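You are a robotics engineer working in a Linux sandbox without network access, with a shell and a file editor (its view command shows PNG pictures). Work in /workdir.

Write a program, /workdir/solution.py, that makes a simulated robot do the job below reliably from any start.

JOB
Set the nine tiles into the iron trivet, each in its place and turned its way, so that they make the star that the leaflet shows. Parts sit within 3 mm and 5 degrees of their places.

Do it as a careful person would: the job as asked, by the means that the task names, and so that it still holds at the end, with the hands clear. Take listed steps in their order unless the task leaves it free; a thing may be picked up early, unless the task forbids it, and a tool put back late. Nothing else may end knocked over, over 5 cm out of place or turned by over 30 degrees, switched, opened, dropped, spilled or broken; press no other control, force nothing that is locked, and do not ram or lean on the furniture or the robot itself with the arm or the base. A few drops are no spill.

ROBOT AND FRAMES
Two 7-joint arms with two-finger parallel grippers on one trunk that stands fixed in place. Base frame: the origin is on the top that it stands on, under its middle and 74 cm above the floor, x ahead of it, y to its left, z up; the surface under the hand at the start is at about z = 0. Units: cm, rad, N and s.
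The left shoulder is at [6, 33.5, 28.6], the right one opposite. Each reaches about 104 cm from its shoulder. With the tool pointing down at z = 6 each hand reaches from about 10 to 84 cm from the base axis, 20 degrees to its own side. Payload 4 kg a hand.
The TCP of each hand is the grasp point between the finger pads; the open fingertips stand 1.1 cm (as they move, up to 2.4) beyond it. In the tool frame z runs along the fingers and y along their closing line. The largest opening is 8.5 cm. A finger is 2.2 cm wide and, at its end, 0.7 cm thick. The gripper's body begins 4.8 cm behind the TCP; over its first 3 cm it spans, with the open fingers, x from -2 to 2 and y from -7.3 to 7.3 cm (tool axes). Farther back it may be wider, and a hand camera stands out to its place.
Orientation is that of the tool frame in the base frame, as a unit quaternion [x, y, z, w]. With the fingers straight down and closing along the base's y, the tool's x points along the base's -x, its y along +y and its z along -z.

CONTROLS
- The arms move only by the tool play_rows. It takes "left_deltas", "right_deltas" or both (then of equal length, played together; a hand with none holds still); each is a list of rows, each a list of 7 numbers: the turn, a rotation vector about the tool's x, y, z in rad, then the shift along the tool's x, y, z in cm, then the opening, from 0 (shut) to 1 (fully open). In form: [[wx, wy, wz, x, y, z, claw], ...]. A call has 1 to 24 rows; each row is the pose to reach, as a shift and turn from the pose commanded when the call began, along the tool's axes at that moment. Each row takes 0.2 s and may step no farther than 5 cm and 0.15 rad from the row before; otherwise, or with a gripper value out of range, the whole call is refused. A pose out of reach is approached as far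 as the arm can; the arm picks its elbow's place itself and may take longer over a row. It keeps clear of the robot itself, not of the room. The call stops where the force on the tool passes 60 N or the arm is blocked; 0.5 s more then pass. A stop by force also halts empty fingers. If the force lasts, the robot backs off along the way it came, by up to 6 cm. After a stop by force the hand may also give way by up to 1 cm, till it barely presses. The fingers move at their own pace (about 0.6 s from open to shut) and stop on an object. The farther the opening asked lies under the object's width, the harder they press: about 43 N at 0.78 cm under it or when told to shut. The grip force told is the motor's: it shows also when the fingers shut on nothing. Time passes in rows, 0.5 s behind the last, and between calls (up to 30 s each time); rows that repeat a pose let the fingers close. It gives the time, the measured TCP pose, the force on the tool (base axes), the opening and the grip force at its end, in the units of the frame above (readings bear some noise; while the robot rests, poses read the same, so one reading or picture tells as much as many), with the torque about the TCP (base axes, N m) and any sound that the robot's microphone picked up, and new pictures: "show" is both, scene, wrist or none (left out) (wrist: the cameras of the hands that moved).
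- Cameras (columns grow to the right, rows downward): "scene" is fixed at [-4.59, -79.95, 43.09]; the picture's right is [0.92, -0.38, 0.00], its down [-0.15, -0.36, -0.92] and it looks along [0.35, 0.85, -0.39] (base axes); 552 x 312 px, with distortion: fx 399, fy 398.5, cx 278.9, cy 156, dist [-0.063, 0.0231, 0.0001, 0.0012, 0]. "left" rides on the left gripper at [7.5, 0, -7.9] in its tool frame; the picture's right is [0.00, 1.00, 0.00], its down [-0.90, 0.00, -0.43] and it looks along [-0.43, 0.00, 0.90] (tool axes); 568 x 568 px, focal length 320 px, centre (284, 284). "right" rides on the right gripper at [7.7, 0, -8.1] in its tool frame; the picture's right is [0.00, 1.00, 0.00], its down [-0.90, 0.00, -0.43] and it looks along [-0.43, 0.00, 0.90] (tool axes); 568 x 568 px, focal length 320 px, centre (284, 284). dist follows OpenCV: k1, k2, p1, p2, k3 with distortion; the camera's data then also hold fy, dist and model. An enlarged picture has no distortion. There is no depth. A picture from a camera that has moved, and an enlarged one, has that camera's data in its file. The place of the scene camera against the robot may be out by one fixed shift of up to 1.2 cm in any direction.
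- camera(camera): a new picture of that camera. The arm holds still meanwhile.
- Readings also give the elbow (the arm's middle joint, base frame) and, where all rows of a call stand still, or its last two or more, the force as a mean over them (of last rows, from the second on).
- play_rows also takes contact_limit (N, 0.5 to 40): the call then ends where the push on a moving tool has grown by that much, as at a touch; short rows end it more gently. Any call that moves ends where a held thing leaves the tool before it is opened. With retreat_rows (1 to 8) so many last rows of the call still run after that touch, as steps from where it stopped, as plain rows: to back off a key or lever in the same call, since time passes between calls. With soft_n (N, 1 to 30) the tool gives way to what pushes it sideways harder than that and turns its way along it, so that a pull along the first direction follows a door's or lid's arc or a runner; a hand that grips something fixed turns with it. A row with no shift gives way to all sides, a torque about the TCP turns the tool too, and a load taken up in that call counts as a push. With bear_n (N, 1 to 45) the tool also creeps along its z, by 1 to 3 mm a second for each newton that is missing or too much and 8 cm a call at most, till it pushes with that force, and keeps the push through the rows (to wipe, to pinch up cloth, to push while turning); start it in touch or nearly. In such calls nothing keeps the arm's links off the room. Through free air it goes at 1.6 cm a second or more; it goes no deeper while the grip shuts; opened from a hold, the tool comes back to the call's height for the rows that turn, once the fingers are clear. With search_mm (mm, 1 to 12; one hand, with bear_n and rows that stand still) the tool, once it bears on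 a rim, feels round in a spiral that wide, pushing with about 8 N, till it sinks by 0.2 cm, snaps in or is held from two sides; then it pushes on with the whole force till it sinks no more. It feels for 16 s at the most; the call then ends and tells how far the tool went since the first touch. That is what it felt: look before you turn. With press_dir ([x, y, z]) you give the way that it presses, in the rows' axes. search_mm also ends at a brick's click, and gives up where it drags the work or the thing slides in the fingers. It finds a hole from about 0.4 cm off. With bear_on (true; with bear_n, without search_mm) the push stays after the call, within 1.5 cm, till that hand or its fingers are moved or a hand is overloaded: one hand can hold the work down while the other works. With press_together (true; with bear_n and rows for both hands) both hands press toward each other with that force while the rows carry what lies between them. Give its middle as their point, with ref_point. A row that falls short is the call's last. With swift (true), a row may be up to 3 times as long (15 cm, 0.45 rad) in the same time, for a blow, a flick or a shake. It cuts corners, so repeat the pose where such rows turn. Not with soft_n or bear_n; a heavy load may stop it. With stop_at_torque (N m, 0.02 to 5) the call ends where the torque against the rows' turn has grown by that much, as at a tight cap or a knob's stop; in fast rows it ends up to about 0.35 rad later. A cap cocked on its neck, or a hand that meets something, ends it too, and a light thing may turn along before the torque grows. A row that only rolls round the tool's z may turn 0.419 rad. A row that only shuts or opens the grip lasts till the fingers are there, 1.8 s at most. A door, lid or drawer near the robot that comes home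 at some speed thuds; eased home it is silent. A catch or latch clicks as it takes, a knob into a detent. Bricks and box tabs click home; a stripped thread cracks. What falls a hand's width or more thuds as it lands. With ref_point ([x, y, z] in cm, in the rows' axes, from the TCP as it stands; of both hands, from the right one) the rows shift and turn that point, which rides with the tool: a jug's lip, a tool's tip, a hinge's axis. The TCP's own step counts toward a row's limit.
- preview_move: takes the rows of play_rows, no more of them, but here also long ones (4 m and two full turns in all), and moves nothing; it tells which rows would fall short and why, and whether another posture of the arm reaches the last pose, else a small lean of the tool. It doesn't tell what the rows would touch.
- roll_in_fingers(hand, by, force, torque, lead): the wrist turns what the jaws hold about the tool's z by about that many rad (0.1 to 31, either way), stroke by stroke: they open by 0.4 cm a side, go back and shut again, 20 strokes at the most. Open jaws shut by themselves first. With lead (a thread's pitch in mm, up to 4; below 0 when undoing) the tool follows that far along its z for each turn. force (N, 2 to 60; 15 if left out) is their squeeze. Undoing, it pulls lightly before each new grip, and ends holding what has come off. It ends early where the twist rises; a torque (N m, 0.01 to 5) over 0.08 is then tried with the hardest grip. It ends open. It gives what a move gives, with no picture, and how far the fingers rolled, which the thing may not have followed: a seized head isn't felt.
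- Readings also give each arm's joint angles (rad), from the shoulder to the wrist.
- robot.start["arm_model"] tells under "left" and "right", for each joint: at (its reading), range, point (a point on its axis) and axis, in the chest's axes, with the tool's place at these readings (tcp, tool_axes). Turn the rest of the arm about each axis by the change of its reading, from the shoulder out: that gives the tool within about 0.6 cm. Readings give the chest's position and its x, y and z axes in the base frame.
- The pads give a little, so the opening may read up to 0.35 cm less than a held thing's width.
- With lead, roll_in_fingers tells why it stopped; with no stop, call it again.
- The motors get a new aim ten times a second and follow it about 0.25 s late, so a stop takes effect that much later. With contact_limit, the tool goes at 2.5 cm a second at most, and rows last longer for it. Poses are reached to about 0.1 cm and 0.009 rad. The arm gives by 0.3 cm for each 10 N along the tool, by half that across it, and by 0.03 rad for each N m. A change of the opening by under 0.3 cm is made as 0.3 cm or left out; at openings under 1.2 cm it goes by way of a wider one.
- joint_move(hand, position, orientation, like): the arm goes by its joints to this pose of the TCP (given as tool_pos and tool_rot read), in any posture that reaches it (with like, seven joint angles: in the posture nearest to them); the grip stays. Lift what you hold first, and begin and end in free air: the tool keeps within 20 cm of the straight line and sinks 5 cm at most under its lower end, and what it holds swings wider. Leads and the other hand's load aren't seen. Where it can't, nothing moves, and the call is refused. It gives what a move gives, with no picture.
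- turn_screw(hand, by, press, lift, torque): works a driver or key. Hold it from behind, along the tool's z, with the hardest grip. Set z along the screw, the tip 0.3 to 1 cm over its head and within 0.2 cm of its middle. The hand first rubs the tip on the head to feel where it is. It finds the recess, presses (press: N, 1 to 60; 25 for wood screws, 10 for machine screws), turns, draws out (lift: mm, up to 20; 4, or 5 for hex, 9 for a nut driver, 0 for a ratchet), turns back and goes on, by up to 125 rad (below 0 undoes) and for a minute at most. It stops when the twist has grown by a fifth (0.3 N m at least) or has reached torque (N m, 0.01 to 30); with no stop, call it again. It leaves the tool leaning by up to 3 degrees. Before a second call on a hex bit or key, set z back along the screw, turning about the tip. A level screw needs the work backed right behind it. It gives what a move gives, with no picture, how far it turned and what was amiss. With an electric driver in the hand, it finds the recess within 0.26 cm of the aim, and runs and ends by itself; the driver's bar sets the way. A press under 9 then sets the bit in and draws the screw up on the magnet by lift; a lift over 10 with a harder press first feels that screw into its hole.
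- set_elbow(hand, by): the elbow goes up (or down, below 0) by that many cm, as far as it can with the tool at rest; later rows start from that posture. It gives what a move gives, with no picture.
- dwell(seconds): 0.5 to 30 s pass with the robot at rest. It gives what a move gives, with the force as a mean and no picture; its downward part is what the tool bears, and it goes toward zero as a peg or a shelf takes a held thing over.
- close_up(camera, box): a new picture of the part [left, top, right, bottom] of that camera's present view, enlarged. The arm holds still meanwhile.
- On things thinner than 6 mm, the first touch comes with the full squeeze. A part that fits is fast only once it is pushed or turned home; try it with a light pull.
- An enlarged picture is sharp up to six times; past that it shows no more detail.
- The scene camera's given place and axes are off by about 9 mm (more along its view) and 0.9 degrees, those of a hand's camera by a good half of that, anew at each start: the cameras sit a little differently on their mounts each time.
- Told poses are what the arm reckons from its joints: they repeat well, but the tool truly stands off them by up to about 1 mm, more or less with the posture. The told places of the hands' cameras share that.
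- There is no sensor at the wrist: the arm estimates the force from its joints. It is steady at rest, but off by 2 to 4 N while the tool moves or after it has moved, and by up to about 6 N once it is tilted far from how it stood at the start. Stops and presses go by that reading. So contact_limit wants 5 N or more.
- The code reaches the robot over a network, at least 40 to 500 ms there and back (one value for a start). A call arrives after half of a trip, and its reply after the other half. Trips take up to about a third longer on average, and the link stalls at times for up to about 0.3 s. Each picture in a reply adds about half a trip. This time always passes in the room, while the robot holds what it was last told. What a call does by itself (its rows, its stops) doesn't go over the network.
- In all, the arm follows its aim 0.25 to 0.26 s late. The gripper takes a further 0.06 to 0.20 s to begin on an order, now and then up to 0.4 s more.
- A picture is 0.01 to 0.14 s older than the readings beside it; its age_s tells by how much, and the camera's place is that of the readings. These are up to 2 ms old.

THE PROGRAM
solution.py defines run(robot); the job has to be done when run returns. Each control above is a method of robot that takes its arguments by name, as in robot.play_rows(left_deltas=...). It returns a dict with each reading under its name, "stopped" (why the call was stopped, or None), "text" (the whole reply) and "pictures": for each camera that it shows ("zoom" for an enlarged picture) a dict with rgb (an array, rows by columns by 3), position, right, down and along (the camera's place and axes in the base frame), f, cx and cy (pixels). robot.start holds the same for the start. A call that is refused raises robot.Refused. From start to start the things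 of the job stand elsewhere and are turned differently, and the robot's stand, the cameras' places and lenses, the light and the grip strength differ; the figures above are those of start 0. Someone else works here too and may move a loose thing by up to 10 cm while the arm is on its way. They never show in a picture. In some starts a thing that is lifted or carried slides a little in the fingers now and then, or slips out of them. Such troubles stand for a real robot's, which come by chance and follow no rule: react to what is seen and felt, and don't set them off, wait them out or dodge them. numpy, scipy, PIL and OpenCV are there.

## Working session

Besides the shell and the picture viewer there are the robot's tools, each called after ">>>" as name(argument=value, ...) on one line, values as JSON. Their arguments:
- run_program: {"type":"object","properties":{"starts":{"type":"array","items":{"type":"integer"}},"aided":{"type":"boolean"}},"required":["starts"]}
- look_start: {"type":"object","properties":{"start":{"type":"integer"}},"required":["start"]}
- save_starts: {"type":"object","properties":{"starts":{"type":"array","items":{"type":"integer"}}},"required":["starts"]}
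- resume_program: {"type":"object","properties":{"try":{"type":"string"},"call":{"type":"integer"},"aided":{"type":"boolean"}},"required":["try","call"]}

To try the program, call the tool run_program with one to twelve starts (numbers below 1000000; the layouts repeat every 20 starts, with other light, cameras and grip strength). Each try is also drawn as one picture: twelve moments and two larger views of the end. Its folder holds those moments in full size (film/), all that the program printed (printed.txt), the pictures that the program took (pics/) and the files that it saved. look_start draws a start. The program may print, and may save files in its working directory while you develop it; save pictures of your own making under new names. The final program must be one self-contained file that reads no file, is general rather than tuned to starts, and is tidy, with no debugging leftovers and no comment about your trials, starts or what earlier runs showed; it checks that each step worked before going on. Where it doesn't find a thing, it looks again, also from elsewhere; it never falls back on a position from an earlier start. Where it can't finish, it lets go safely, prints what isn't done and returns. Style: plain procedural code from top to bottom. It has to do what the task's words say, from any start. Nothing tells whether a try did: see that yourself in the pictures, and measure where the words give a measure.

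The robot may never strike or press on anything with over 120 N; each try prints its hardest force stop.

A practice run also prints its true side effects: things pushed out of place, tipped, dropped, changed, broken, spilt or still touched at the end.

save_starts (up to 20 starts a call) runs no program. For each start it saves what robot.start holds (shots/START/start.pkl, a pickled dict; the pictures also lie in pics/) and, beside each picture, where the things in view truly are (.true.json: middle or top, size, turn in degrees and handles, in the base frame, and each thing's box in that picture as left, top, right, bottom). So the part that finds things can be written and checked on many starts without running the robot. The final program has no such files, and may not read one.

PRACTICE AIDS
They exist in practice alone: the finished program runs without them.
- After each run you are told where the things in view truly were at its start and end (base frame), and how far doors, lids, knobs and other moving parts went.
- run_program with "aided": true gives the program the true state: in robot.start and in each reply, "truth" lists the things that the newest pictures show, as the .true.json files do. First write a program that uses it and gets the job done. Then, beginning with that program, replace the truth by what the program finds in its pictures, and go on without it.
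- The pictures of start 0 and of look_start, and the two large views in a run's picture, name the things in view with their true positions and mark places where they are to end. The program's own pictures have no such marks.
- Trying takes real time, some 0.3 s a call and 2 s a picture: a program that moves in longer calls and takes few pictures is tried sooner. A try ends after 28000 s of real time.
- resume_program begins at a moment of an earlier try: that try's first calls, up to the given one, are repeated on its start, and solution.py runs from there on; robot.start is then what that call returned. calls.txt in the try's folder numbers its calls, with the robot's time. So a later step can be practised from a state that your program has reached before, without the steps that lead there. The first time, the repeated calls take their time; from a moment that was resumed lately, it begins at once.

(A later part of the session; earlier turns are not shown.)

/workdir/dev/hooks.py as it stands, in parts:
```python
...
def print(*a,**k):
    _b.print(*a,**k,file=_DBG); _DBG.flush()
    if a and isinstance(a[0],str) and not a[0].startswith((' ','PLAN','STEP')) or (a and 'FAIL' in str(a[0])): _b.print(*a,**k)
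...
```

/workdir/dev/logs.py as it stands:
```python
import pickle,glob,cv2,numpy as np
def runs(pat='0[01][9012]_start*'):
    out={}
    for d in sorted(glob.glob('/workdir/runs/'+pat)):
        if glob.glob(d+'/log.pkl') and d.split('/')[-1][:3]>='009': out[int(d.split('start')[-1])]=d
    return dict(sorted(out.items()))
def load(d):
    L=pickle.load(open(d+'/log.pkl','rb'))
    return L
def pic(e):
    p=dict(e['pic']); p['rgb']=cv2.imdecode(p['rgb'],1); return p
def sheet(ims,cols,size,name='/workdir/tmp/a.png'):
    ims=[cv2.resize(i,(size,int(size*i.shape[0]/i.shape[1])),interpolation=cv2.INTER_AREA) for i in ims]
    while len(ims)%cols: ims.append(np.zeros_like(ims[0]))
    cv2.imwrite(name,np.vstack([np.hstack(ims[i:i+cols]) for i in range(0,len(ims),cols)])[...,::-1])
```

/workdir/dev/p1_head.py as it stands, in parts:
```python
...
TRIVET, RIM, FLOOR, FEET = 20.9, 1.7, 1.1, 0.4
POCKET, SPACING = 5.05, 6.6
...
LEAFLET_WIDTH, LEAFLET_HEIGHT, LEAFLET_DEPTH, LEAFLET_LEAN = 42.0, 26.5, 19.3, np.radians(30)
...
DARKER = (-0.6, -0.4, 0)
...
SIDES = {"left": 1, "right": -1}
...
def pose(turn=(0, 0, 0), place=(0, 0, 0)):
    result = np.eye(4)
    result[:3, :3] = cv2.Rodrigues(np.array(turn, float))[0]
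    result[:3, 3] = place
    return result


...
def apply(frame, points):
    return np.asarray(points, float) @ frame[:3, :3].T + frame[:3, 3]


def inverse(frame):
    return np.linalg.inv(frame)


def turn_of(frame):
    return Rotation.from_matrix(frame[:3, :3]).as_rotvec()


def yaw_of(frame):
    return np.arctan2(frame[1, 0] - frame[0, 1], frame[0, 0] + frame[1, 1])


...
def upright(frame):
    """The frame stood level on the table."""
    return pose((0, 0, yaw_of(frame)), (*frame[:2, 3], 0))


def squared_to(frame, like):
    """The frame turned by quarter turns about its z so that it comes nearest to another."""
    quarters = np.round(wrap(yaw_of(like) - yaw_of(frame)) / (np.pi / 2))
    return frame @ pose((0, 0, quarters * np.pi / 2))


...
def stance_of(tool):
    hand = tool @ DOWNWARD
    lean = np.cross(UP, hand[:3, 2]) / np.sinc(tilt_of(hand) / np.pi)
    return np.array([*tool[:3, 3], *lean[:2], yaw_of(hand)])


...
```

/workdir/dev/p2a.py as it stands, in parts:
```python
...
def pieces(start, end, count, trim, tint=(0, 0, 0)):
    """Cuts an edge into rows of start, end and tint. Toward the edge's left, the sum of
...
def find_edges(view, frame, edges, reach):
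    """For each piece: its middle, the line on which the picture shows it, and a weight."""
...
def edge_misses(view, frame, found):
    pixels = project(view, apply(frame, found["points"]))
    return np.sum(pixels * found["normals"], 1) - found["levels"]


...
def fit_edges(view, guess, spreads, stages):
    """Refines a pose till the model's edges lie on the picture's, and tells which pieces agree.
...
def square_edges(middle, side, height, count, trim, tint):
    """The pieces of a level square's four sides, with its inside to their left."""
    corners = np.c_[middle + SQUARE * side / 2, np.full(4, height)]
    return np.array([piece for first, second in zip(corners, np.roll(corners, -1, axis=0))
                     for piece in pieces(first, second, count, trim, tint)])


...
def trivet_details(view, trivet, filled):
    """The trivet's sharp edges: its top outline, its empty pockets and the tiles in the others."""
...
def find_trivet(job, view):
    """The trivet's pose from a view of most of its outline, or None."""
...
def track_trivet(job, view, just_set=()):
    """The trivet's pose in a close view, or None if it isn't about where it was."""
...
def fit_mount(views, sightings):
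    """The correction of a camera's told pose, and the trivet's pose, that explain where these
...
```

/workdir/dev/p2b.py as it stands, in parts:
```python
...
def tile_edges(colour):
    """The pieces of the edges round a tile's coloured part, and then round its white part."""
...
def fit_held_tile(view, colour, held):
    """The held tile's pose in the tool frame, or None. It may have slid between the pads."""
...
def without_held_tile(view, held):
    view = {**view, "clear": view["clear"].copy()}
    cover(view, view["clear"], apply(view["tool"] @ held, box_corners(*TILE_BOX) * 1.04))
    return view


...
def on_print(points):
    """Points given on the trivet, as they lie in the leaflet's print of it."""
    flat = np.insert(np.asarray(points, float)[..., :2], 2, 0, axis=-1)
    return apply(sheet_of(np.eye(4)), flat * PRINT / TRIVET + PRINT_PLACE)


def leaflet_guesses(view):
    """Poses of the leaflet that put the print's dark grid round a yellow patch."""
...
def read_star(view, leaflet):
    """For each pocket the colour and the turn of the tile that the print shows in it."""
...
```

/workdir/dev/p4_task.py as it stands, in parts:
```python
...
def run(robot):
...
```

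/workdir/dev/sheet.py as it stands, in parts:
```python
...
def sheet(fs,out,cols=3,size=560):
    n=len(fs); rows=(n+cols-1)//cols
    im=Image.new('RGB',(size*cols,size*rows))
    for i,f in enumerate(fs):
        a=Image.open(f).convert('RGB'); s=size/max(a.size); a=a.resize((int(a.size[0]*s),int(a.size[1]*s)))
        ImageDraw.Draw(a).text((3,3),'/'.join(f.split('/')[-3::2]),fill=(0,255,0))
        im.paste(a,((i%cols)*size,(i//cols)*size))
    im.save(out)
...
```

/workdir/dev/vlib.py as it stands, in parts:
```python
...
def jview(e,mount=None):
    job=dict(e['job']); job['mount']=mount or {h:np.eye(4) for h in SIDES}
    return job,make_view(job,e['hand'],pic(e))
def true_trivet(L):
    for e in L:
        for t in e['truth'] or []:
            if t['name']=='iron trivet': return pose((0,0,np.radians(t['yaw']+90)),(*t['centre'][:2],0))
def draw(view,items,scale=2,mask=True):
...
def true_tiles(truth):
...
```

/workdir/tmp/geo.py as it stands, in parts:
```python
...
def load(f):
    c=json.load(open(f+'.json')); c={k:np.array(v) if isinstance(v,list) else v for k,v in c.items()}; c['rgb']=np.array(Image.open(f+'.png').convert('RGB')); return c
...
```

```bash
cd /workdir; cut -c1-200 runs/014_start35/dbg.txt | grep -v elbow | sed -n '1,20p;60,150p'; cut -c1-200 runs/014_start30/dbg.txt | grep -v elbow | head -45
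```

```text
  view 0 left ['find_layout', 'get_bearings'] t 4.0 [39.98 14.99 42.97  0.    0.08  0.  ] tiles 0 done 0
  view 1 right ['find_layout', 'get_bearings'] t 6.0 [ 40.   -14.94  43.03   0.     0.08   0.  ] tiles 0 done 0
  find_trivet view 1 (array([28.68,  0.81,  0.11]), np.float64(1.2))
  find_leaflet view 1 (array([44.35,  0.01]), np.float64(0.2))
  find_trivet view 1 (array([28.32,  1.3 , -0.04]), np.float64(0.3))
  view 2 left ['look_at', 'calibrate'] t 22.1 [27.66  2.8  17.    0.    0.    1.96] tiles 0 done 0
  find_trivet view 2 (array([28.39,  0.73, -0.28]), np.float64(0.4))
  view 3 left ['look_at', 'calibrate'] t 27.1 [30.04  0.7  16.98  0.    0.    0.  ] tiles 0 done 0
  find_trivet view 3 (array([28.47,  1.15, -0.3 ]), np.float64(0.4))
  fit_mount view 3 (array([-0.19,  0.08, -0.24]), array([-0.31, -0.09, -0.12]), array([28.58,  0.93]), np.float64(0.5))
  find_trivet view 3 (array([28.68,  0.81,  0.11]), np.float64(1.2))
  view 4 right ['look_at', 'calibrate'] t 42.4 [28.04 -0.67 16.98 -0.   -0.   -1.96] tiles 0 done 0
  find_trivet view 4 (array([28.62,  0.83, -0.07]), np.float64(1.0))
  view 5 right ['look_at', 'calibrate'] t 47.4 [30.21  0.84 17.01 -0.    0.01  0.  ] tiles 0 done 0
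  find_trivet view 5 (array([28.61,  0.86, -0.1 ]), np.float64(1.0))
  fit_mount view 5 (array([-0.04,  0.04, -0.08]), array([ 0.03,  0.06, -0.08]), array([28.6 ,  0.85]), np.float64(1.1))
  find_leaflet view 5 (array([44.26, -0.02]), np.float64(-0.4))
PLAN (0, 0) yellow [ 28.8  -20.39   2.25] tilt 0 right q 2 lean 0 6.6 cost 5.2 cpu 0.1
  view 6 right ['close_in', 'w'] t 56.5 [ 28.81 -20.39   6.9   -0.    -0.01  -1.53] tiles 9 done 0
  close_in view 6 (array([ 29.01, -20.38,   2.3 ]), np.float64(0.0))
  fit_held_tile view 16 (array([0.1 , 0.  , 0.05]), array([ 0.28, -0.85,  0.25]))
  track_trivet view 16 (array([ 0.02, -0.01,  0.04]), np.float64(-0.3))
  play put_in left guarded [28.7  -5.74  3.91] err [-0.07 -0.05  0.03] F [-0.6, -0.1, -0.4] w 4.81 q [0.63, 0.813, -0.625, 1.813, 0.661, 0.744, 1.522] t 128.5  
  view 17 left ['carry', 'set_tiles'] t 130.7 [28.77 -5.72  7.85 -0.    0.01  0.01] tiles 5 done 3
  track_trivet view 17 (array([0.03, 0.  , 0.04]), np.float64(0.1))
  is_seated view 17 (0, -1)
PLAN (-1, 0) red [22.03 30.06  2.2 ] tilt 0 left q 0 lean -0.3 6.6 cost 7.5 cpu 0.1
  view 18 left ['close_in', 'w'] t 142.0 [22.54 30.11  7.12 -0.01  0.3  -3.11] tiles 5 done 4
  close_in view 18 (array([21.86, 29.93,  2.28]), np.float64(0.0))
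  play pick_up left guarded [22.41 29.96  3.77] err [-0.07  0.01  0.01] F [0.2, 1.2, 0.4] w 6.62 q [0.496, 0.588, 0.532, 2.487, -0.613, 0.531, 0.559] t 144.5  
  pick_up view 18 
  view 19 left ['line_up', 'put_in'] t 151.1 [22.    1.48  5.83 -0.3  -0.01 -1.57] tiles 4 done 4
  fit_held_tile view 19 (array([-0.02,  0.01,  0.04]), array([ 0.23,  0.35, -0.16]))
  track_trivet view 19 (array([-0.  ,  0.02,  0.03]), np.float64(0.0))
  PLAYFAIL put_in left guarded [22.05  1.55  4.68] err [ 0.04 -0.01  0.58] F [-0.1, 0.5, -1.2] w 4.81 q [1.374, 0.578, 0.588, 2.44, -1.689, 0.503, -0.838] t 153.7 stopped in row 4 (left hand): the for
  view 20 left ['line_up', 'put_in'] t 155.3 [21.96  1.59  5.86 -0.31 -0.01 -1.57] tiles 4 done 4
  fit_held_tile view 20 (array([-0.04, -0.02, -0.01]), array([0.06, 0.18, 0.06]))
  track_trivet view 20 (array([-0.02,  0.02,  0.06]), np.float64(-0.0))
  PLAYFAIL put_in left guarded [21.98  1.55  4.58] err [-0.03 -0.06  0.48] F [0.6, 0.9, -2.4] w 4.81 q [1.372, 0.576, 0.572, 2.436, -1.686, 0.483, -0.859] t 158.0 stopped in row 4 (left hand): the for
  view 21 left ['line_up', 'put_in'] t 159.6 [21.98  1.74  5.93 -0.31 -0.01 -1.57] tiles 4 done 4
  fit_held_tile view 21 (array([-0.02,  0.01,  0.02]), array([0.17, 1.11, 0.17]))
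  track_trivet view 21 (array([ 0.02, -0.01,  0.05]), np.float64(0.0))
  PLAYFAIL put_in left guarded [22.22  1.81  4.62] err [ 0.02 -0.04  0.5 ] F [0.1, -0.3, 0.2] w 4.81 q [1.356, 0.579, 0.579, 2.463, -1.773, 0.51, -0.745] t 162.4 stopped in row 4 (left hand): the forc
  view 22 left ['line_up', 'put_in'] t 164.0 [22.    1.68  5.93 -0.33 -0.01 -1.56] tiles 4 done 4
  fit_held_tile view 22 (array([ 0.02, -0.01,  0.04]), array([ 0.03,  0.62, -0.12]))
  track_trivet view 22 (array([0.  , 0.04, 0.03]), np.float64(0.0))
  PLAYFAIL put_in left guarded [21.79  1.84  4.62] err [-0.02 -0.05  0.5 ] F [-0.1, -1.1, -0.7] w 4.81 q [1.347, 0.579, 0.574, 2.475, -1.803, 0.524, -0.71] t 166.7 stopped in row 4 (left hand): the fo
  view 23 left ['line_up', 'put_in'] t 168.3 [21.98  1.76  5.92 -0.34 -0.02 -1.57] tiles 4 done 4
  fit_held_tile view 23 (array([-0.01,  0.03, -0.03]), array([-0.03,  0.11, -0.1 ]))
  track_trivet view 23 (array([-0.  , -0.02,  0.03]), np.float64(0.0))
  PLAYFAIL put_in left guarded [21.78  1.48  4.61] err [0.   0.   0.49] F [-0.1, 1.3, -0.1] w 4.81 q [1.354, 0.579, 0.565, 2.471, -1.82, 0.515, -0.705] t 171.0 stopped in row 4 (left hand): the force 
  view 24 left ['line_up', 'put_in'] t 172.9 [21.97  1.74  5.84 -0.34 -0.02 -1.56] tiles 4 done 4
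  fit_held_tile view 24 (array([-0.  , -0.02, -0.01]), array([ 0.22, -0.06, -0.04]))
  track_trivet view 24 (array([-0.  , -0.01,  0.04]), np.float64(-0.0))
  play put_in left guarded [22.05  1.45  4.12] err [-0.14 -0.02 -0.02] F [-3.3, -0.8, -2.0] w 4.81 q [1.349, 0.599, 0.56, 2.466, -1.84, 0.517, -0.693] t 175.3  
  view 25 left ['carry', 'set_tiles'] t 177.5 [22.18  1.5   8.09 -0.34 -0.02 -1.56] tiles 4 done 4
  track_trivet view 25 (array([ 0.03, -0.01,  0.04]), np.float64(-0.0))
  is_seated view 25 (-1, 0)
PLAN (1, 1) blue [31.84 33.01  2.31] tilt 0 left q 0 lean 0 6.6 cost 5.7 cpu 0.1
  view 26 left ['close_in', 'w'] t 183.3 [32.02 33.04  7.03  0.   -0.   -3.07] tiles 4 done 5
  close_in view 26 (array([31.68, 32.99,  2.34]), np.float64(0.0))
  play pick_up left guarded [31.68 32.98  3.65] err [ 0.   -0.01  0.06] F [-0.2, -1.2, -0.1] w 6.62 q [0.234, 0.506, 0.305, 2.475, -0.674, 0.229, 0.611] t 185.8  
  pick_up view 26 
  view 27 left ['line_up', 'put_in'] t 192.7 [35.2   7.47  5.74 -0.    0.   -1.57] tiles 3 done 5
  fit_held_tile view 27 (array([ 0.03, -0.03,  0.12]), array([-0.  , -0.36,  0.25]))
  track_trivet view 27 (array([-0.13, -0.01,  0.02]), np.float64(0.0))
  play put_in left guarded [35.09  7.58  3.97] err [-0.02  0.03  0.08] F [-0.1, 1.0, 0.7] w 4.81 q [1.339, 0.798, 0.932, 2.073, -0.951, 0.784, -1.377] t 195.1  
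  view 28 left ['carry', 'set_tiles'] t 197.8 [35.08  7.51  7.81  0.01 -0.   -1.56] tiles 3 done 5
  track_trivet view 28 (array([ 0.02, -0.02,  0.03]), np.float64(0.0))
  is_seated view 28 (1, 1)
PLAN (1, -1) blue [ 37.33 -16.93   2.26] tilt 0 right q 0 lean 0 6.6 cost 5.9 cpu 0.1
  view 29 right ['close_in', 'w'] t 210.2 [ 37.33 -16.82   6.94  -0.     0.    -2.2 ] tiles 3 done 6
  close_in view 29 (array([ 37.32, -16.97,   2.29]), np.float64(0.0))
  play pick_up right guarded [ 37.3  -16.93   3.56] err [-0.02  0.04  0.02] F [-0.1, 0.6, 0.9] w 6.62 q [0.33, 0.6, -0.19, 2.161, 0.276, 0.405, 0.204] t 212.8  
  pick_up view 29 
  view 30 right ['line_up', 'put_in'] t 220.4 [35.26 -5.63  5.66  0.    0.    0.  ] tiles 2 done 6
  fit_held_tile view 30 (array([-0.1 , -0.01,  0.12]), array([0.04, 0.86, 0.  ]))
  track_trivet view 30 (array([ 0.02, -0.07, -0.01]), np.float64(0.8))
  play put_in right guarded [35.15 -5.6   3.95] err [-0.03  0.01  0.06] F [0.1, 0.6, 0.0] w 4.81 q [0.258, 0.78, -0.74, 2.004, 0.866, 0.686, 1.597] t 222.8  
  view 31 right ['carry', 'set_tiles'] t 225.1 [35.2  -5.62  7.87  0.01 -0.02  0.02] tiles 2 done 6
  track_trivet view 31 (array([ 0.01,  0.03, -0.04]), np.float64(0.1))
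  is_seated view 31 (1, -1)
PLAN (-1, 1) blue [21.58 20.73  2.35] tilt 0 right q 0 lean 0 6.6 cost 5.5 cpu 0.1
  view 32 right ['close_in', 'w'] t 230.7 [21.49 20.72  6.89 -0.01  0.   -0.08] tiles 2 done 7
  close_in view 32 (array([21.59, 20.69,  2.35]), np.float64(0.0))
  play pick_up right guarded [21.58 20.64  3.53] err [-0.01 -0.05 -0.07] F [-0.5, 1.3, 0.8] w 6.62 q [1.164, 0.899, -0.222, 1.408, 0.229, 0.864, 1.613] t 233.2  
  pick_up view 32 
  view 33 right ['line_up', 'put_in'] t 237.8 [21.81  7.26  5.61 -0.    0.01  0.02] tiles 1 done 7
  fit_held_tile view 33 (array([0.01, 0.01, 0.02]), array([-0.04, -0.48, -0.25]))
  track_trivet view 33 (array([0.  , 0.05, 0.04]), np.float64(-0.3))
  play put_in right guarded [21.86  7.32  3.89] err [-0.01 -0.06  0.03] F [0.7, 0.6, 1.0] w 4.81 q [1.033, 0.698, -0.23, 1.887, 0.26, 0.586, 1.728] t 240.3  
  view 34 right ['carry', 'set_tiles'] t 242.5 [21.89  7.42  7.82  0.    0.01  0.02] tiles 1 done 7
  track_trivet view 34 (array([-0.  , -0.05, -0.  ]), np.float64(-0.1))
  is_seated view 34 (-1, 1)
PLAN (-1, -1) blue [ 23.1  -38.43   2.  ] tilt 0 right q 0 lean -0.3 6.6 cost 7.2 cpu 0.1
  view 35 right ['close_in', 'w'] t 248.8 [ 23.54 -38.08   6.87  -0.18   0.24  -2.48] tiles 1 done 8
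  close_inFAIL view 35 False
PLAN (-1, -1) blue [ 22.86 -38.58   1.5 ] tilt 0 right q 0 lean -0.3 6.6 cost 7.1 cpu 0.1
  view 36 right ['close_in', 'w'] t 254.3 [ 23.24 -39.05   6.38   0.24   0.18   2.23] tiles 1 done 8
  close_in view 36 (array([ 22.85, -38.61,   1.48]), np.float64(0.0))
  play pick_up right guarded [ 23.21 -39.1    2.97] err [-0.02 -0.01  0.01] F [0.0, -0.6, 1.2] w 6.62 q [-0.208, 0.606, 0.436, 2.466, -0.703, 0.524, 0.386] t 256.8  
  pick_up view 36 
  view 37 right ['line_up', 'put_in'] t 265.1 [22.   -5.24  5.9  -0.3  -0.   -1.55] tiles 0 done 8
  fit_held_tile view 37 (array([-0.02, -0.01,  0.05]), array([ 0.03,  0.31, -0.36]))
  track_trivet view 37 (array([ 0.07,  0.15, -0.  ]), np.float64(-0.0))
  PLAYFAIL put_in right guarded [22.11 -5.    4.66] err [-0.04  0.02  0.57] F [-1.6, 0.5, 0.5] w 4.81 q [1.204, 0.656, 0.061, 1.995, 0.124, 0.773, 0.332] t 267.7 stopped in row 4 (right hand): the for
  view 38 right ['line_up', 'put_in'] t 269.3 [22.17 -5.07  5.98 -0.31 -0.01 -1.56] tiles 0 done 8
  fit_held_tile view 38 (array([-0.  ,  0.01,  0.02]), array([ 0.01,  0.28, -0.04]))
  track_trivet view 38 (array([ 0.  ,  0.01, -0.01]), np.float64(-0.0))
  PLAYFAIL put_in right guarded [22.15 -5.    4.67] err [ 0.   -0.    0.58] F [-0.1, 0.4, 0.7] w 4.81 q [1.208, 0.658, 0.061, 1.99, 0.133, 0.78, 0.319] t 272.0 stopped in row 4 (right hand): the force
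  view 39 right ['line_up', 'put_in'] t 273.6 [22.15 -5.07  5.93 -0.31 -0.01 -1.56] tiles 0 done 8
  view 0 left ['find_layout', 'get_bearings'] t 4.5 [40.02 14.99 42.99 -0.    0.08 -0.  ] tiles 0 done 0
  view 1 right ['find_layout', 'get_bearings'] t 17.9 [ 40.   -14.98  43.02  -0.     0.08   0.  ] tiles 0 done 0
  find_trivet view 1 (array([ 37.53, -18.93,   0.6 ]), np.float64(44.2))
  find_leafletFAIL view 1 None
  find_leafletFAIL view 1 None
  view 2 left ['look_at', '<genexpr>'] t 29.6 [18.31 -0.7  33.9   0.   -0.    0.39] tiles 0 done 0
  find_leafletFAIL view 2 None
  view 3 left ['look_at', '<genexpr>'] t 32.1 [38.73 -1.23 33.97  0.   -0.    0.79] tiles 0 done 0
  find_leaflet view 3 (array([49.5, -7.9]), np.float64(45.3))
  find_trivet view 3 (array([ 37.22, -19.07,  -0.02]), np.float64(44.5))
  view 4 left ['look_at', 'calibrate'] t 35.7 [ 36.63 -17.61  16.98   0.     0.     1.97] tiles 0 done 0
  find_trivet view 4 (array([ 37.5 , -18.38,   0.25]), np.float64(44.7))
  view 5 left ['look_at', 'calibrate'] t 40.7 [ 36.36 -19.49  17.01  -0.    -0.    -2.36] tiles 0 done 0
  find_trivet view 5 (array([ 36.89, -18.05,   0.22]), np.float64(44.7))
  fit_mount view 5 (array([0.4 , 0.07, 0.28]), array([ 0.14, -0.05,  0.25]), array([ 37.09, -18.43]), np.float64(44.5))
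  find_trivet view 5 (array([ 37.53, -18.93,   0.6 ]), np.float64(44.2))
  view 6 right ['look_at', 'calibrate'] t 52.5 [ 35.98 -19.44  16.91  -0.     0.    -2.75] tiles 0 done 0
  find_trivet view 6 (array([ 36.66, -18.08,   0.52]), np.float64(44.2))
  view 7 right ['look_at', 'calibrate'] t 57.6 [ 37.84 -19.21  17.03   0.     0.    -0.78] tiles 0 done 0
  find_trivet view 7 (array([ 37.03, -18.97,   0.45]), np.float64(44.2))
  fit_mount view 7 (array([ 0.43, -0.45,  0.31]), array([0.1 , 0.11, 0.  ]), array([ 37.14, -18.41]), np.float64(44.3))
  find_leafletFAIL view 7 None
  find_leafletFAIL view 7 None
  find_leafletFAIL view 7 None
  find_leafletFAIL view 7 None
  find_leafletFAIL view 7 None
  find_leafletFAIL view 7 None
  view 8 left ['look_at', 'search_tiles'] t 72.3 [22.12  1.71 20.14 -0.   -0.    1.96] tiles 7 done 0
  view 9 left ['look_at', 'search_tiles'] t 77.5 [23.53  0.85 20.08 -0.    0.   -0.  ] tiles 8 done 0
  view 10 right ['look_at', 'search_tiles'] t 89.1 [ 55.08 -33.48  19.96  -0.     0.     3.14] tiles 8 done 0
PLAN (0, 0) yellow [ 52.81 -32.86   2.57] tilt 5 right q 1 lean 0 6.6 cost 5.2 cpu 2.7
  view 11 right ['close_in', 'w'] t 95.0 [ 52.89 -32.95   7.16   0.06   0.06   2.4 ] tiles 9 done 0
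  view 12 right ['close_in', 'w'] t 96.3 [ 52.72 -32.8    6.96   0.    -0.     2.4 ] tiles 9 done 0
  close_in view 12 (array([ 52.68, -32.76,   2.33]), np.float64(0.0))
  play pick_up right guarded [ 52.66 -32.79   3.59] err [-0.01 -0.03  0.01] F [1.3, -0.2, 2.1] w 6.6 q [0.094, 0.731, 0.145, 1.784, -0.168, 0.639, -0.595] t 99.0  
  pick_up view 12 
  view 13 right ['line_up', 'put_in'] t 104.5 [ 37.06 -18.45   5.59  -0.     0.     2.35] tiles 8 done 0
  fit_held_tile view 13 (array([0.02, 0.01, 0.04]), array([-0.07, -0.32,  0.07]))
  track_trivet view 13 (array([-0.01,  0.01,  0.06]), np.float64(0.0))
  play put_in right guarded [ 37.14 -18.34   3.91] err [0.02 0.04 0.05] F [0.8, -0.5, 2.5] w 4.8 q [0.562, 0.567, 0.162, 2.199, -0.22, 0.384, -1.018] t 107.1  
  view 14 right ['carry', 'set_tiles'] t 109.8 [ 37.12 -18.39   7.77  -0.    -0.01   2.35] tiles 8 done 0
  track_trivet view 14 (array([0.05, 0.03, 0.03]), np.float64(0.1))
  is_seated view 14 (0, 0)
PLAN (1, 0) red [32.35 -0.58  2.41] tilt 13 right q 0 lean 0 6.6 cost 5.5 cpu 0.1
  view 15 right ['close_in', 'w'] t 112.8 [32.62 -0.42  6.94 -0.15  0.18  1.79] tiles 8 done 1
```

```bash
cd /workdir/dev; cat > t_show2.py <<'EOF'
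from vlib import *
ims=[]; C={}
for a in sys.argv[1:]:
    s,i=a.split('.'); d=sorted(glob.glob(f'/workdir/runs/*_start{s}'))[-1]
    if d not in C: C[d]=load(d)
    L=C[d]; e=L[int(i)]
    job,v=jview(e,e['job']['mount']); items=[]
    if e['tag'][0]=='line_up':
        plan=e['plan']; held=fit_held_tile(v,plan['tile']['colour'],plan['held']); items.append((v['tool']@held,tile_edges(plan['tile']['colour']),None)); v=without_held_tile(v,held)
    if job['trivet'] is not None:
        details=trivet_details(v,job['trivet'],job['done']); found=find_edges(v,job['trivet'],details,6)
        ok=(abs(edge_misses(v,job['trivet'],found))<3.5)&(found['weights']>.2); items.append((job['trivet'],details[found['seen']],ok[found['seen']]))
    im=draw(v,items,2); cv2.putText(im,a,(2,48),0,2,(0,160,0),3); ims.append(im)
n=len(ims); sheet(ims,2 if n<=4 else 3 if n<=9 else 4,900 if n<=4 else 600 if n<=9 else 480)
EOF
python t_show2.py 35.19 35.37 30.0 30.1
```

```text
(no output)
```

View /workdir/tmp/a.png

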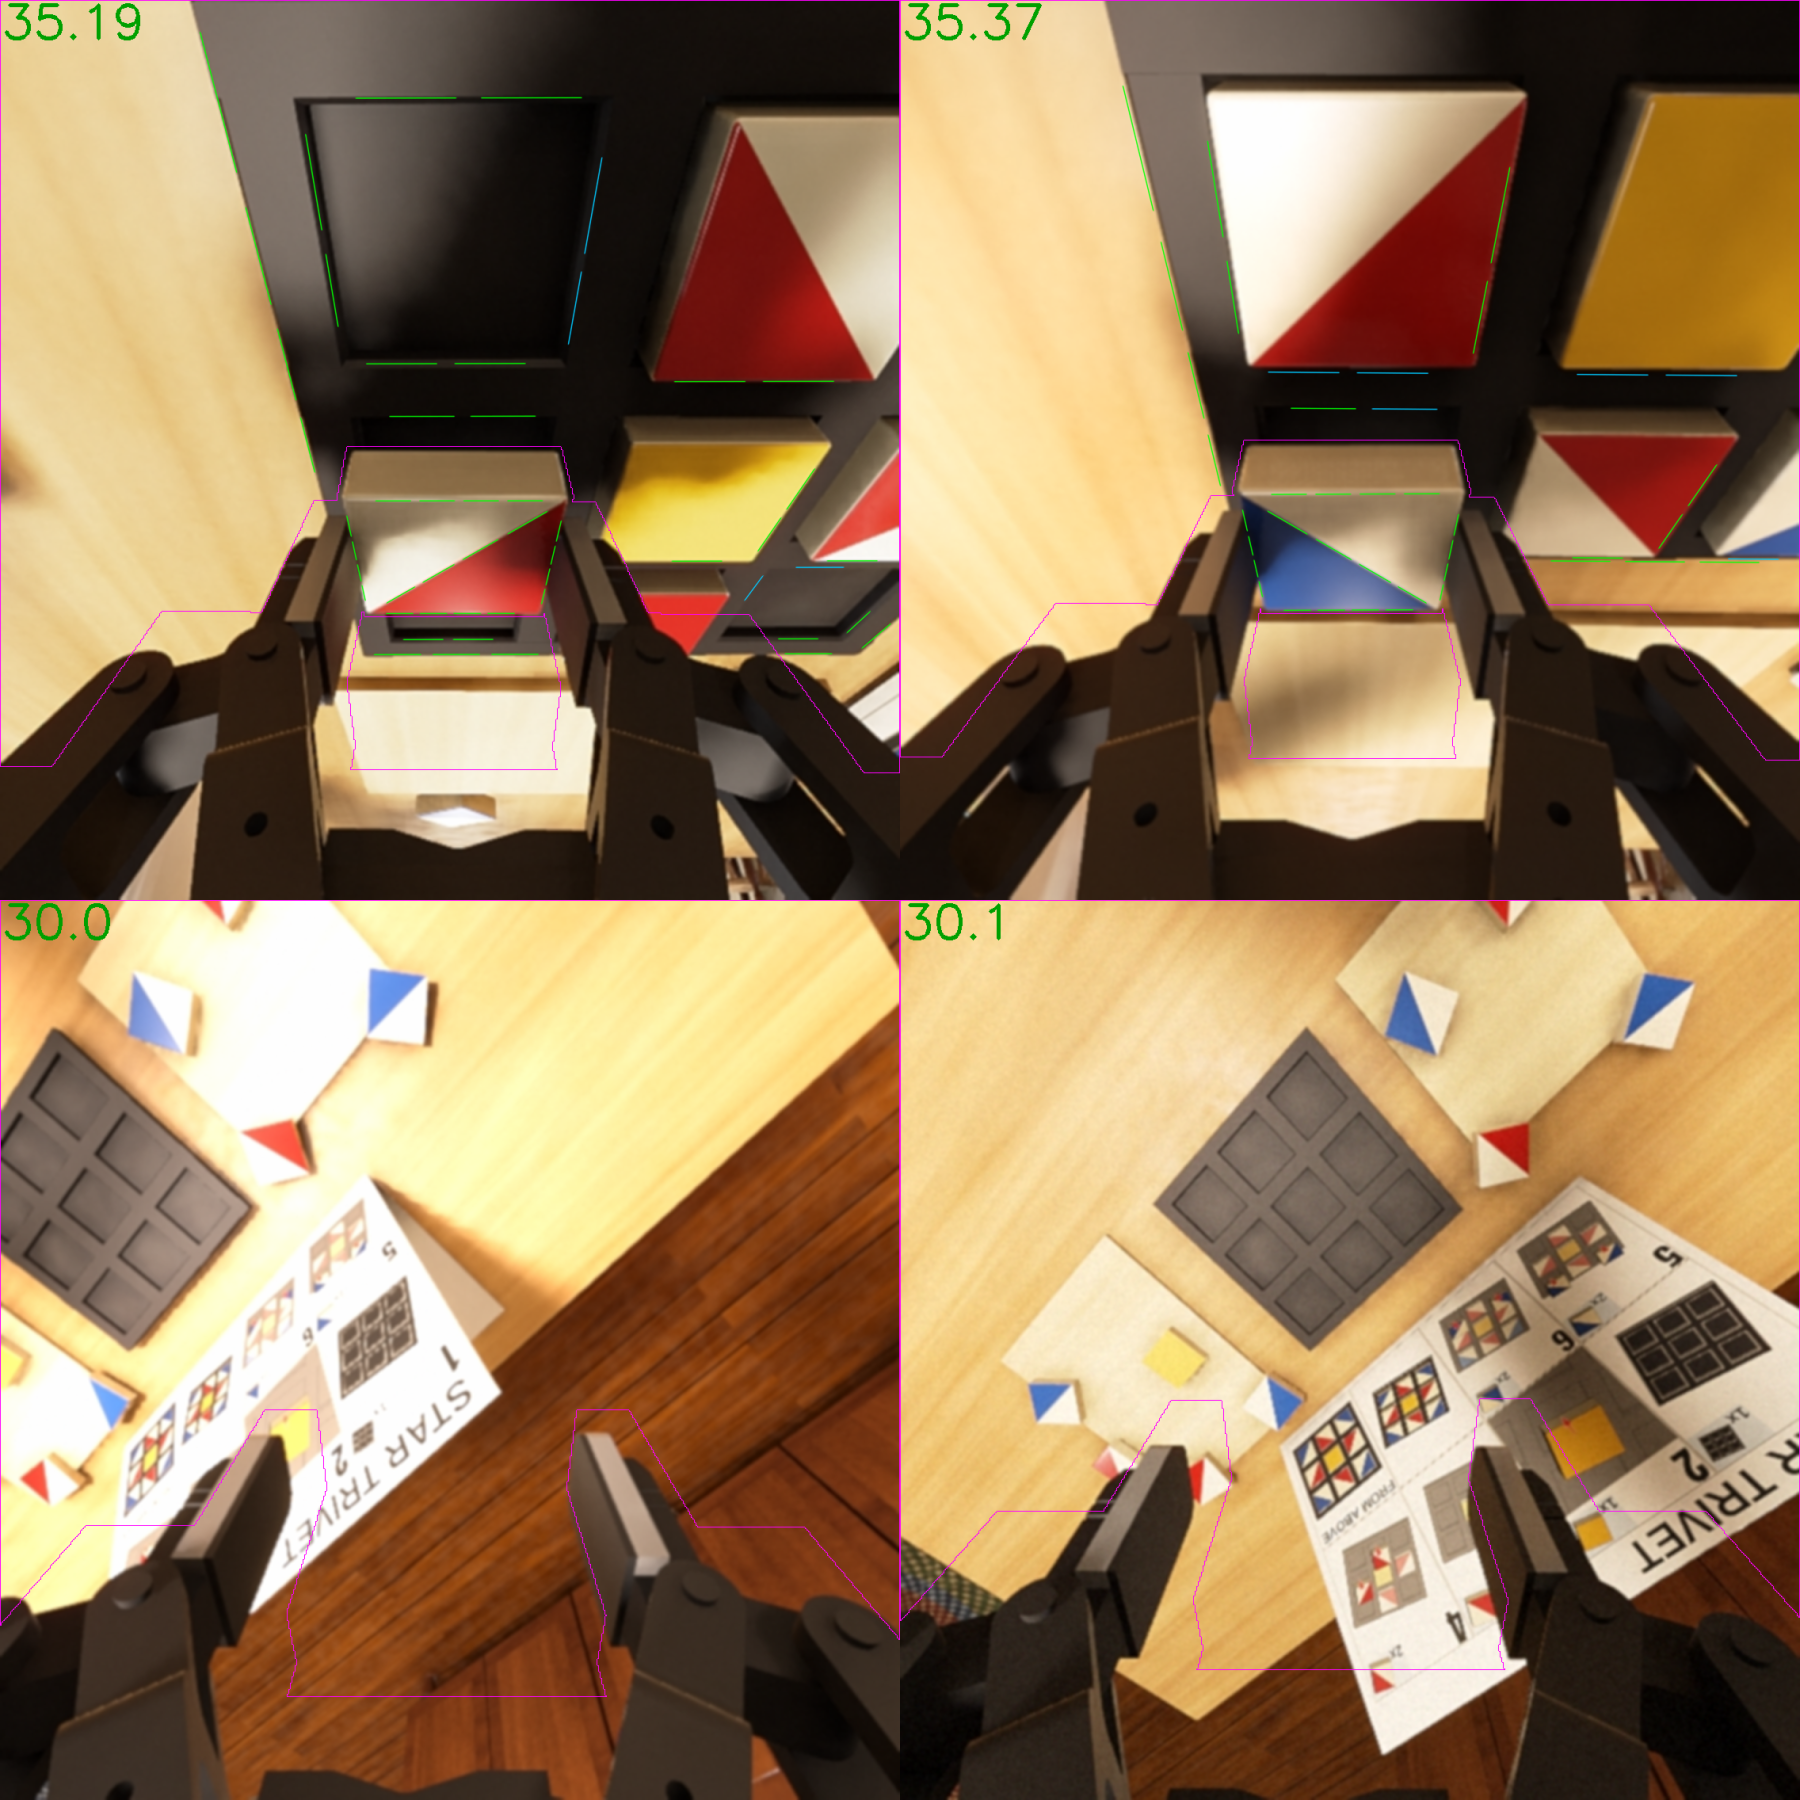

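```bash
cd /workdir/dev; cat > t_rel.py <<'EOF'
from vlib import *
R={}
def rec(k,job,v,plan,step,tr,m,t,Tt):
    p=(*np.array(step)*SPACING,FLOOR+.75)
    est=apply(v['tool']@m,(0,0,-.75))-apply(tr,p); true=t['centre']-apply(Tt,p)
    h=pose((0,0,stance_of(v['tool'])[5])); R.setdefault(k,[]).append(np.r_[(h[:3,:3].T@(est-true))[:2],plan['lean']])
RR=runs(); RR.update({100+int(d.split('start')[-1]):d for d in glob.glob('/workdir/runs/013_*')})
for s,d in RR.items():
    L=load(d); T=true_trivet(L); M={}; TR={}
    for h in SIDES:
        es=[e for e in L if e['hand']==h and ('calibrate' in e['tag'][:2] or e['tag'][0]=='find_layout')]
        vs=[jview(e)[1] for e in es]; job=dict(trivet=squared_to(T,L[-1]['job']['trivet']),done=[]); ts=[find_trivet(job,v) for v in vs]
        M[h],TR[h]=fit_mount(vs,ts)
    Tt=squared_to(T,TR['left']); run={k:TR['right'] for k in (1,.5,.3)}
    both=TR['left']@pose(turn_of(inverse(TR['left'])@TR['right'])/2,(inverse(TR['left'])@TR['right'])[:3,3]/2)
    for i,e in enumerate(L):
        if e['tag'][0]!='line_up': continue
        job,v=jview(e,M); plan=e['plan']; col=plan['tile']['colour']; held=inverse(plan['grip']); step=e['step']
        TT=[t for t in true_tiles(e['truth']) if t['colour']==col and np.linalg.norm(t['centre']-(v['tool']@held)[:3,3])<2.5]
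        m=fit_held_tile(v,col,held)
        if m is None or not TT: continue
        a=(job,v,plan,step); b=(m,TT[0],Tt)
        rec('true trivet',*a,Tt,*b); rec('right cal',*a,TR['right'],*b); rec('own cal',*a,TR[e['hand']],*b); rec('both cal',*a,both,*b)
        v2=without_held_tile(v,m)
        for name,base in (('own',TR[e['hand']]),('right',TR['right'])):
            job['trivet']=base; tr=track_trivet(job,v2); tr=base if tr is None else upright(tr); off=inverse(base)@tr
            for w in (1,.5,.3): rec(f'{name}+track {w}',*a,base@pose(turn_of(off)*w,off[:3,3]*w),*b)
        for w in run:
            job['trivet']=base=run[w]; tr=track_trivet(job,v2); tr=base if tr is None else upright(tr); off=inverse(base)@tr
            run[w]=base@pose(turn_of(off)*w,off[:3,3]*w); rec(f'running {w}',*a,run[w],*b)
np.set_printoptions(precision=3)
for k,x in R.items():
    x=np.array(x); y=x[:,:2]; print(f'{k:18s}',len(y),'mean',y.mean(0),'sd',y.std(0),'max',abs(y).max(0),'>.15',(abs(y).max(1)>.15).sum(),'lean<0',y[x[:,2]<0].mean(0),(x[:,2]<0).sum(),'lean>0',y[x[:,2]>0].mean(0),(x[:,2]>0).sum())
EOF
python t_rel.py
```

```text
true trivet        207 mean [0.019 0.014] sd [0.068 0.057] max [0.301 0.181] >.15 14 lean<0 [0.031 0.01 ] 21 lean>0 [0.013 0.027] 14
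right cal          207 mean [0.015 0.014] sd [0.072 0.069] max [0.258 0.204] >.15 26 lean<0 [0.023 0.005] 21 lean>0 [0.021 0.031] 14
own cal            207 mean [0.015 0.015] sd [0.071 0.066] max [0.228 0.204] >.15 24 lean<0 [0.027 0.01 ] 21 lean>0 [0.024 0.028] 14
both cal           207 mean [0.018 0.013] sd [0.069 0.067] max [0.251 0.202] >.15 21 lean<0 [ 0.025 -0.007] 21 lean>0 [0.022 0.026] 14
own+track 1        207 mean [0.032 0.007] sd [0.06  0.049] max [0.208 0.146] >.15 9 lean<0 [0.031 0.019] 21 lean>0 [ 0.032 -0.004] 14
own+track 0.5      207 mean [0.023 0.011] sd [0.062 0.053] max [0.2  0.16] >.15 15 lean<0 [0.029 0.015] 21 lean>0 [0.028 0.012] 14
own+track 0.3      207 mean [0.02  0.013] sd [0.065 0.057] max [0.209 0.172] >.15 17 lean<0 [0.028 0.013] 21 lean>0 [0.026 0.019] 14
right+track 1      207 mean [0.032 0.007] sd [0.061 0.05 ] max [0.208 0.146] >.15 9 lean<0 [0.03  0.019] 21 lean>0 [0.029 0.001] 14
right+track 0.5    207 mean [0.024 0.011] sd [0.062 0.054] max [0.211 0.16 ] >.15 15 lean<0 [0.027 0.012] 21 lean>0 [0.025 0.016] 14
right+track 0.3    207 mean [0.02  0.012] sd [0.065 0.059] max [0.229 0.172] >.15 18 lean<0 [0.025 0.009] 21 lean>0 [0.023 0.022] 14
running 1          207 mean [0.032 0.007] sd [0.06 0.05] max [0.207 0.142] >.15 9 lean<0 [0.031 0.019] 21 lean>0 [ 0.033 -0.   ] 14
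running 0.5        207 mean [0.024 0.011] sd [0.061 0.053] max [0.196 0.159] >.15 12 lean<0 [0.031 0.008] 21 lean>0 [0.02  0.023] 14
running 0.3        207 mean [0.02  0.012] sd [0.064 0.057] max [0.192 0.168] >.15 15 lean<0 [0.03  0.005] 21 lean>0 [0.017 0.029] 14
```

```bash
cd /workdir/dev; python - <<'EOF'
from vlib import *
L=load('/workdir/runs/014_start35')
for i,e in enumerate(L[5:40],5): print(i,e['tag'][0],e['hand'],e['job']['trivet'][:2,3],np.degrees(yaw_of(e['job']['trivet'])).round(2))
L=load('/workdir/runs/012_start15'); print([t for t in L[7]['truth'] if 'trivet' in t['name'] or 'centre' in t['name']])
EOF
```

```text
5 look_at right [28.62  0.83] 1.02
6 close_in right [28.6   0.85] 1.13
7 line_up right [28.6   0.85] 1.13
8 carry right [28.58  0.92] 0.82
9 close_in right [28.6   0.89] 1.03
10 line_up right [28.6   0.89] 1.03
11 carry right [28.62  0.84] 0.71
12 close_in left [28.55  0.84] 1.25
13 line_up left [28.55  0.84] 1.25
14 carry left [28.59  0.9 ] 0.53
15 close_in left [28.59  0.92] 0.55
16 line_up left [28.59  0.92] 0.55
17 carry left [28.61  0.92] 0.3
18 close_in left [28.63  0.92] 0.36
19 line_up left [28.63  0.92] 0.36
20 line_up left [28.63  0.94] 0.39
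21 line_up left [28.61  0.95] 0.37
22 line_up left [28.63  0.94] 0.4
23 line_up left [28.63  0.98] 0.41
24 line_up left [28.63  0.96] 0.41
25 carry left [28.62  0.95] 0.41
26 close_in left [28.65  0.94] 0.4
27 line_up left [28.65  0.94] 0.4
28 carry left [28.52  0.93] 0.43
29 close_in right [28.54  0.91] 0.47
30 line_up right [28.54  0.91] 0.47
31 carry right [28.55  0.84] 1.24
32 close_in right [28.57  0.87] 1.29
33 line_up right [28.57  0.87] 1.29
34 carry right [28.57  0.92] 1.04
35 close_in right [28.57  0.87] 0.98
36 close_in right [28.57  0.87] 0.98
37 line_up right [28.57  0.87] 0.98
38 line_up right [28.64  1.02] 0.96
39 line_up right [28.64  1.03] 0.94
[{'name': 'iron trivet', 'centre': [28.6, 0.9, 0.9], 'size': [20.9, 20.9, 1.7], 'yaw': -89.0, 'tilt': 0, 'foot_top_z': [0.0, 1.7]}, {'name': 'centre tile', 'centre': [29.0, -20.3, 1.6], 'size': [4.8, 4.8, 1.5], 'yaw': -89.0, 'tilt': 0, 'foot_top_z': [0.8, 2.3]}, {'name': 'star trivet leaflet', 'centre': [54.0, 0.0, 13.3], 'size': [42.0, 19.3, 26.5], 'yaw': -90.0, 'tilt': 0, 'foot_top_z': [0.0, 26.5]}]
```

>>> run_program(starts=[35], aided=true)

```text
start 35: the program ran to its end; ended at 271 s after 160 calls; force stops 0; side effects: none; picture: runs/015_start35/film.png
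truly, at the start (base frame, cm): iron trivet middle [28.6, 0.9, 0.9], turned -89.0 degrees; centre tile middle [29.0, -20.4, 1.6], turned -87.0 degrees; star point tile middle [21.9, 29.9, 1.6], turned 2.0 degrees; star point tile middle [29.0, 20.2, 1.6], turned 106.0 degrees; corner tile middle [22.9, -38.6, 0.8], turned -142.0 degrees; star point tile middle [20.2, -20.4, 1.6], turned -88.0 degrees; corner tile middle [31.7, 33.0, 1.6], turned 95.0 degrees; star point tile middle [38.4, -32.8, 1.6], turned -44.0 degrees; corner tile middle [37.3, -17.0, 1.6], turned -36.0 degrees; star trivet leaflet middle [54.0, 0.0, 13.3], turned -90.0 degrees; left tile board middle [26.8, 25.2, 0.4], turned -92.0 degrees; right tile board middle [29.0, -25.0, 0.4], turned -90.0 degrees
truly, at the end (base frame, cm): iron trivet middle [28.6, 0.9, 0.9], turned -89.0 degrees; centre tile middle [28.7, 0.9, 1.9], turned -89.0 degrees; star point tile middle [22.1, 0.8, 1.9], turned 91.0 degrees; corner tile middle [21.9, 7.4, 1.9], turned -89.0 degrees; star point tile middle [28.6, 7.5, 1.9], turned 1.0 degrees; corner tile middle [22.2, -5.8, 1.9], turned 1.0 degrees; star point tile middle [28.8, -5.7, 1.9], turned -179.0 degrees; corner tile middle [35.1, 7.6, 1.9], turned -179.0 degrees; star point tile middle [35.3, 1.0, 1.9], turned -89.0 degrees; corner tile middle [35.3, -5.6, 1.9], turned 91.0 degrees
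  is_seatedFAIL view 33 None
All nine tiles sit in the trivet.
cpu 8 views 35
```

```bash
cd /workdir; grep -v elbow runs/015_start35/dbg.txt | cut -c1-170 | grep -A8 'lean -0.3'; cd dev; python - <<'EOF'
from vlib import *
L=load('/workdir/runs/015_start35')
for i,e in enumerate(L):
    if e['tag'][0]=='line_up':
        job,v=jview(e,e['job']['mount']); plan=e['plan']; col=plan['tile']['colour']; m=fit_held_tile(v,col,plan['held'])
        t=[t for t in true_tiles(e['truth']) if t['colour']==col and np.linalg.norm(t['centre']-(v['tool']@m)[:3,3])<2.5][0]
        print(i,e['hand'],plan['lean'],apply(v['tool']@m,(0,0,-.75))-t['centre'],t['tilt'])
EOF
```

```text
PLAN (-1, 0) red [21.98 30.06  2.19] tilt 0 left q 0 lean -0.3 6.6 cost 7.5 cpu 0.1
  view 18 left ['close_in', 'w'] t 142.3 [22.66 30.15  7.08 -0.01  0.3  -3.11] tiles 5 done 4
  close_in view 18 (array([21.85, 29.91,  2.28]), np.float64(0.0))
  play pick_up left guarded [22.53 29.91  3.74] err [ 0.06 -0.03 -0.02] F [-0.2, 0.3, 0.8] w 6.62 q [0.497, 0.588, 0.524, 2.484, -0.602, 0.527, 0.543] t 144.9  
  pick_up view 18 
  view 19 left ['line_up', 'put_in'] t 151.5 [22.1   1.52  5.97 -0.3  -0.01 -1.56] tiles 4 done 4
  fit_held_tile view 19 (array([-0.08, -0.02,  0.02]), array([ 0.18,  0.51, -0.06]))
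  track_trivet view 19 (array([-0.  ,  0.02,  0.04]), np.float64(0.1))
  play put_in left guarded [22.03  1.55  4.24] err [-0.01 -0.07  0.14] F [-1.0, -3.0, 0.8] w 4.81 q [1.372, 0.592, 0.581, 2.445, -1.744, 0.501, -0.798] t 154.0  
--
PLAN (-1, -1) blue [ 23.1  -38.42   2.02] tilt 0 right q 0 lean -0.3 6.6 cost 7.2 cpu 0.1
  view 30 right ['close_in', 'w'] t 225.9 [ 23.59 -38.07   6.96  -0.18   0.24  -2.48] tiles 1 done 8
  close_in view 30 (array([ 22.9 , -38.55,   1.55]), np.float64(0.0))
  play pick_up right guarded [ 23.39 -38.18   3.03] err [-0.   -0.01 -0.  ] F [-0.2, 0.4, 1.1] w 6.62 q [0.337, 0.597, 0.442, 2.522, -0.161, 0.302, 0.885] t 228.7  
  pick_up view 30 
  view 31 right ['line_up', 'put_in'] t 236.9 [21.43 -5.71  5.78  0.   -0.3   0.01] tiles 0 done 8
  fit_held_tile view 31 (array([ 0.04, -0.04,  0.04]), array([-0.36, -0.44,  0.01]))
  track_trivet view 31 (array([-0.02,  0.02,  0.03]), np.float64(0.3))
  play put_in right guarded [21.47 -5.79  4.16] err [ 0.03 -0.05  0.06] F [-0.4, -0.5, 4.3] w 4.81 q [1.585, 0.555, 0.335, 2.41, 0.738, 0.164, 1.131] t 239.4  
7 right 0 [0.03 0.   0.03] 1
10 right 0 [-0.04 -0.08  0.03] 0
13 left 0 [ 0.01  0.05 -0.02] 0
16 left 0 [-0.02  0.06  0.01] 0
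19 left -0.3 [-0.01  0.01  0.04] 0
22 left 0 [-0.02 -0.    0.04] 0
25 right 0 [-0.01 -0.04 -0.12] 0
28 right 0 [-0.04  0.02  0.01] 0
31 right -0.3 [-0.08  0.06 -0.  ] 0
```

```bash
cd /workdir/dev; cat > t_leaf2.py <<'EOF'
from vlib import *
for a in sys.argv[1:]:
    s,i=a.split('.'); L=load(sorted(glob.glob(f'/workdir/runs/014_start{s}'))[-1]); job,view=jview(L[int(i)]); TL=L[-1]['job']['leaflet']
    print(a,TL[:2,3],np.degrees(yaw_of(TL)))
    border = square_edges((0, 0), TRIVET, 0, 4, 1.0, DARKER)
    border[:, :2] = on_print(border[:, :2])
    foot = pieces((0.1, LEAFLET_WIDTH / 2, 0.2), (0.1, -LEAFLET_WIDTH / 2, 0.2), 12, 1, (-1, 0, 1))
    edges = np.concatenate([border, foot])
    for guess in leaflet_guesses(view):
        leaflet, found = fit_edges(view, guess, (0.01, 0.01, 0.15, 1.5, 1.5, 1.0),[(border, 4), (edges, 10), (edges, 5), (edges, 3)])
        star = read_star(view, leaflet)
        print('  ',guess[:2,3],round(np.degrees(yaw_of(guess))),leaflet[:3,3],round(np.degrees(yaw_of(leaflet))),found["agree"][:len(border)].sum(),found["agree"][len(border):].sum(),''.join((c or '-')[0] for c,_ in star.values()))
EOF
python t_leaf2.py 30.1 30.0 25.1 32.1
```

```text
30.1 [49.5 -7.9] 45.30884167016044
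   [49.99 -7.88] 44 [49.59 -8.08  0.28] 45 16 12 yrrrrbbb-
   [49.9  -7.96] 44 [49.59 -8.08  0.29] 45 16 12 yrrrrbbb-
   [49.88 -7.96] 44 [49.59 -8.08  0.29] 45 16 12 yrrrrbbb-
   [49.98 -7.96] 44 [49.59 -8.08  0.29] 45 16 12 yrrrrbbb-
   [49.99 -7.96] 44 [49.59 -8.08  0.29] 45 16 12 yrrrrbbb-
   [49.89 -7.96] 44 [49.59 -8.07  0.29] 45 16 12 yrrrrbbb-
30.0 [49.5 -7.9] 45.30884167016044
25.1 [44.39 -0.27] -1.3507150205326213
   [44.48 -0.74] 0 [45.   -0.71 -1.19] -1 16 12 yrrrrr---
   [44.49 -0.74] 0 [45.   -0.71 -1.19] -1 16 12 yrrrrr---
   [44.49 -0.74] 0 [45.   -0.71 -1.18] -1 16 12 yrrrrr---
   [45.63 -0.56] -4 [45.01 -0.71 -1.2 ] -1 16 12 yrrrrr---
   [45.62 -0.56] -4 [45.01 -0.71 -1.2 ] -1 16 12 yrrrrr---
   [44.41 -0.74] 0 [45.   -0.71 -1.18] -1 16 12 yrrrrr---
32.1 [44.31  0.03] 0.10094447637518392
   [44.54 -0.22] 0 [44.5  -0.18 -0.42] 0 16 12 yrrrrbbbb
   [44.54 -0.22] 0 [44.5  -0.18 -0.42] 0 16 12 yrrrrbbbb
   [44.54 -0.22] 0 [44.51 -0.18 -0.42] 0 16 12 yrrrrbbbb
   [44.54 -0.22] 0 [44.5  -0.18 -0.42] 0 16 12 yrrrrbbbb
   [44.54 -0.29] 0 [44.5  -0.18 -0.42] 0 16 12 yrrrrbbbb
   [43.57 -0.48] 4 [44.51 -0.18 -0.44] 0 16 12 yrrrrbbbb
   [ 50.85 -30.42] 180 [ 50.79 -30.39   0.7 ] -180 8 2 y-r-y-r--
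   [ 50.85 -30.42] 180 [ 50.79 -30.39   0.7 ] -180 8 2 y-r-y-r--
   [ 50.85 -30.42] 180 [ 50.79 -30.39   0.7 ] -180 8 2 y-r-y-r--
   [ 50.85 -30.42] 180 [ 50.79 -30.39   0.7 ] -180 8 2 y-r-y-r--
```

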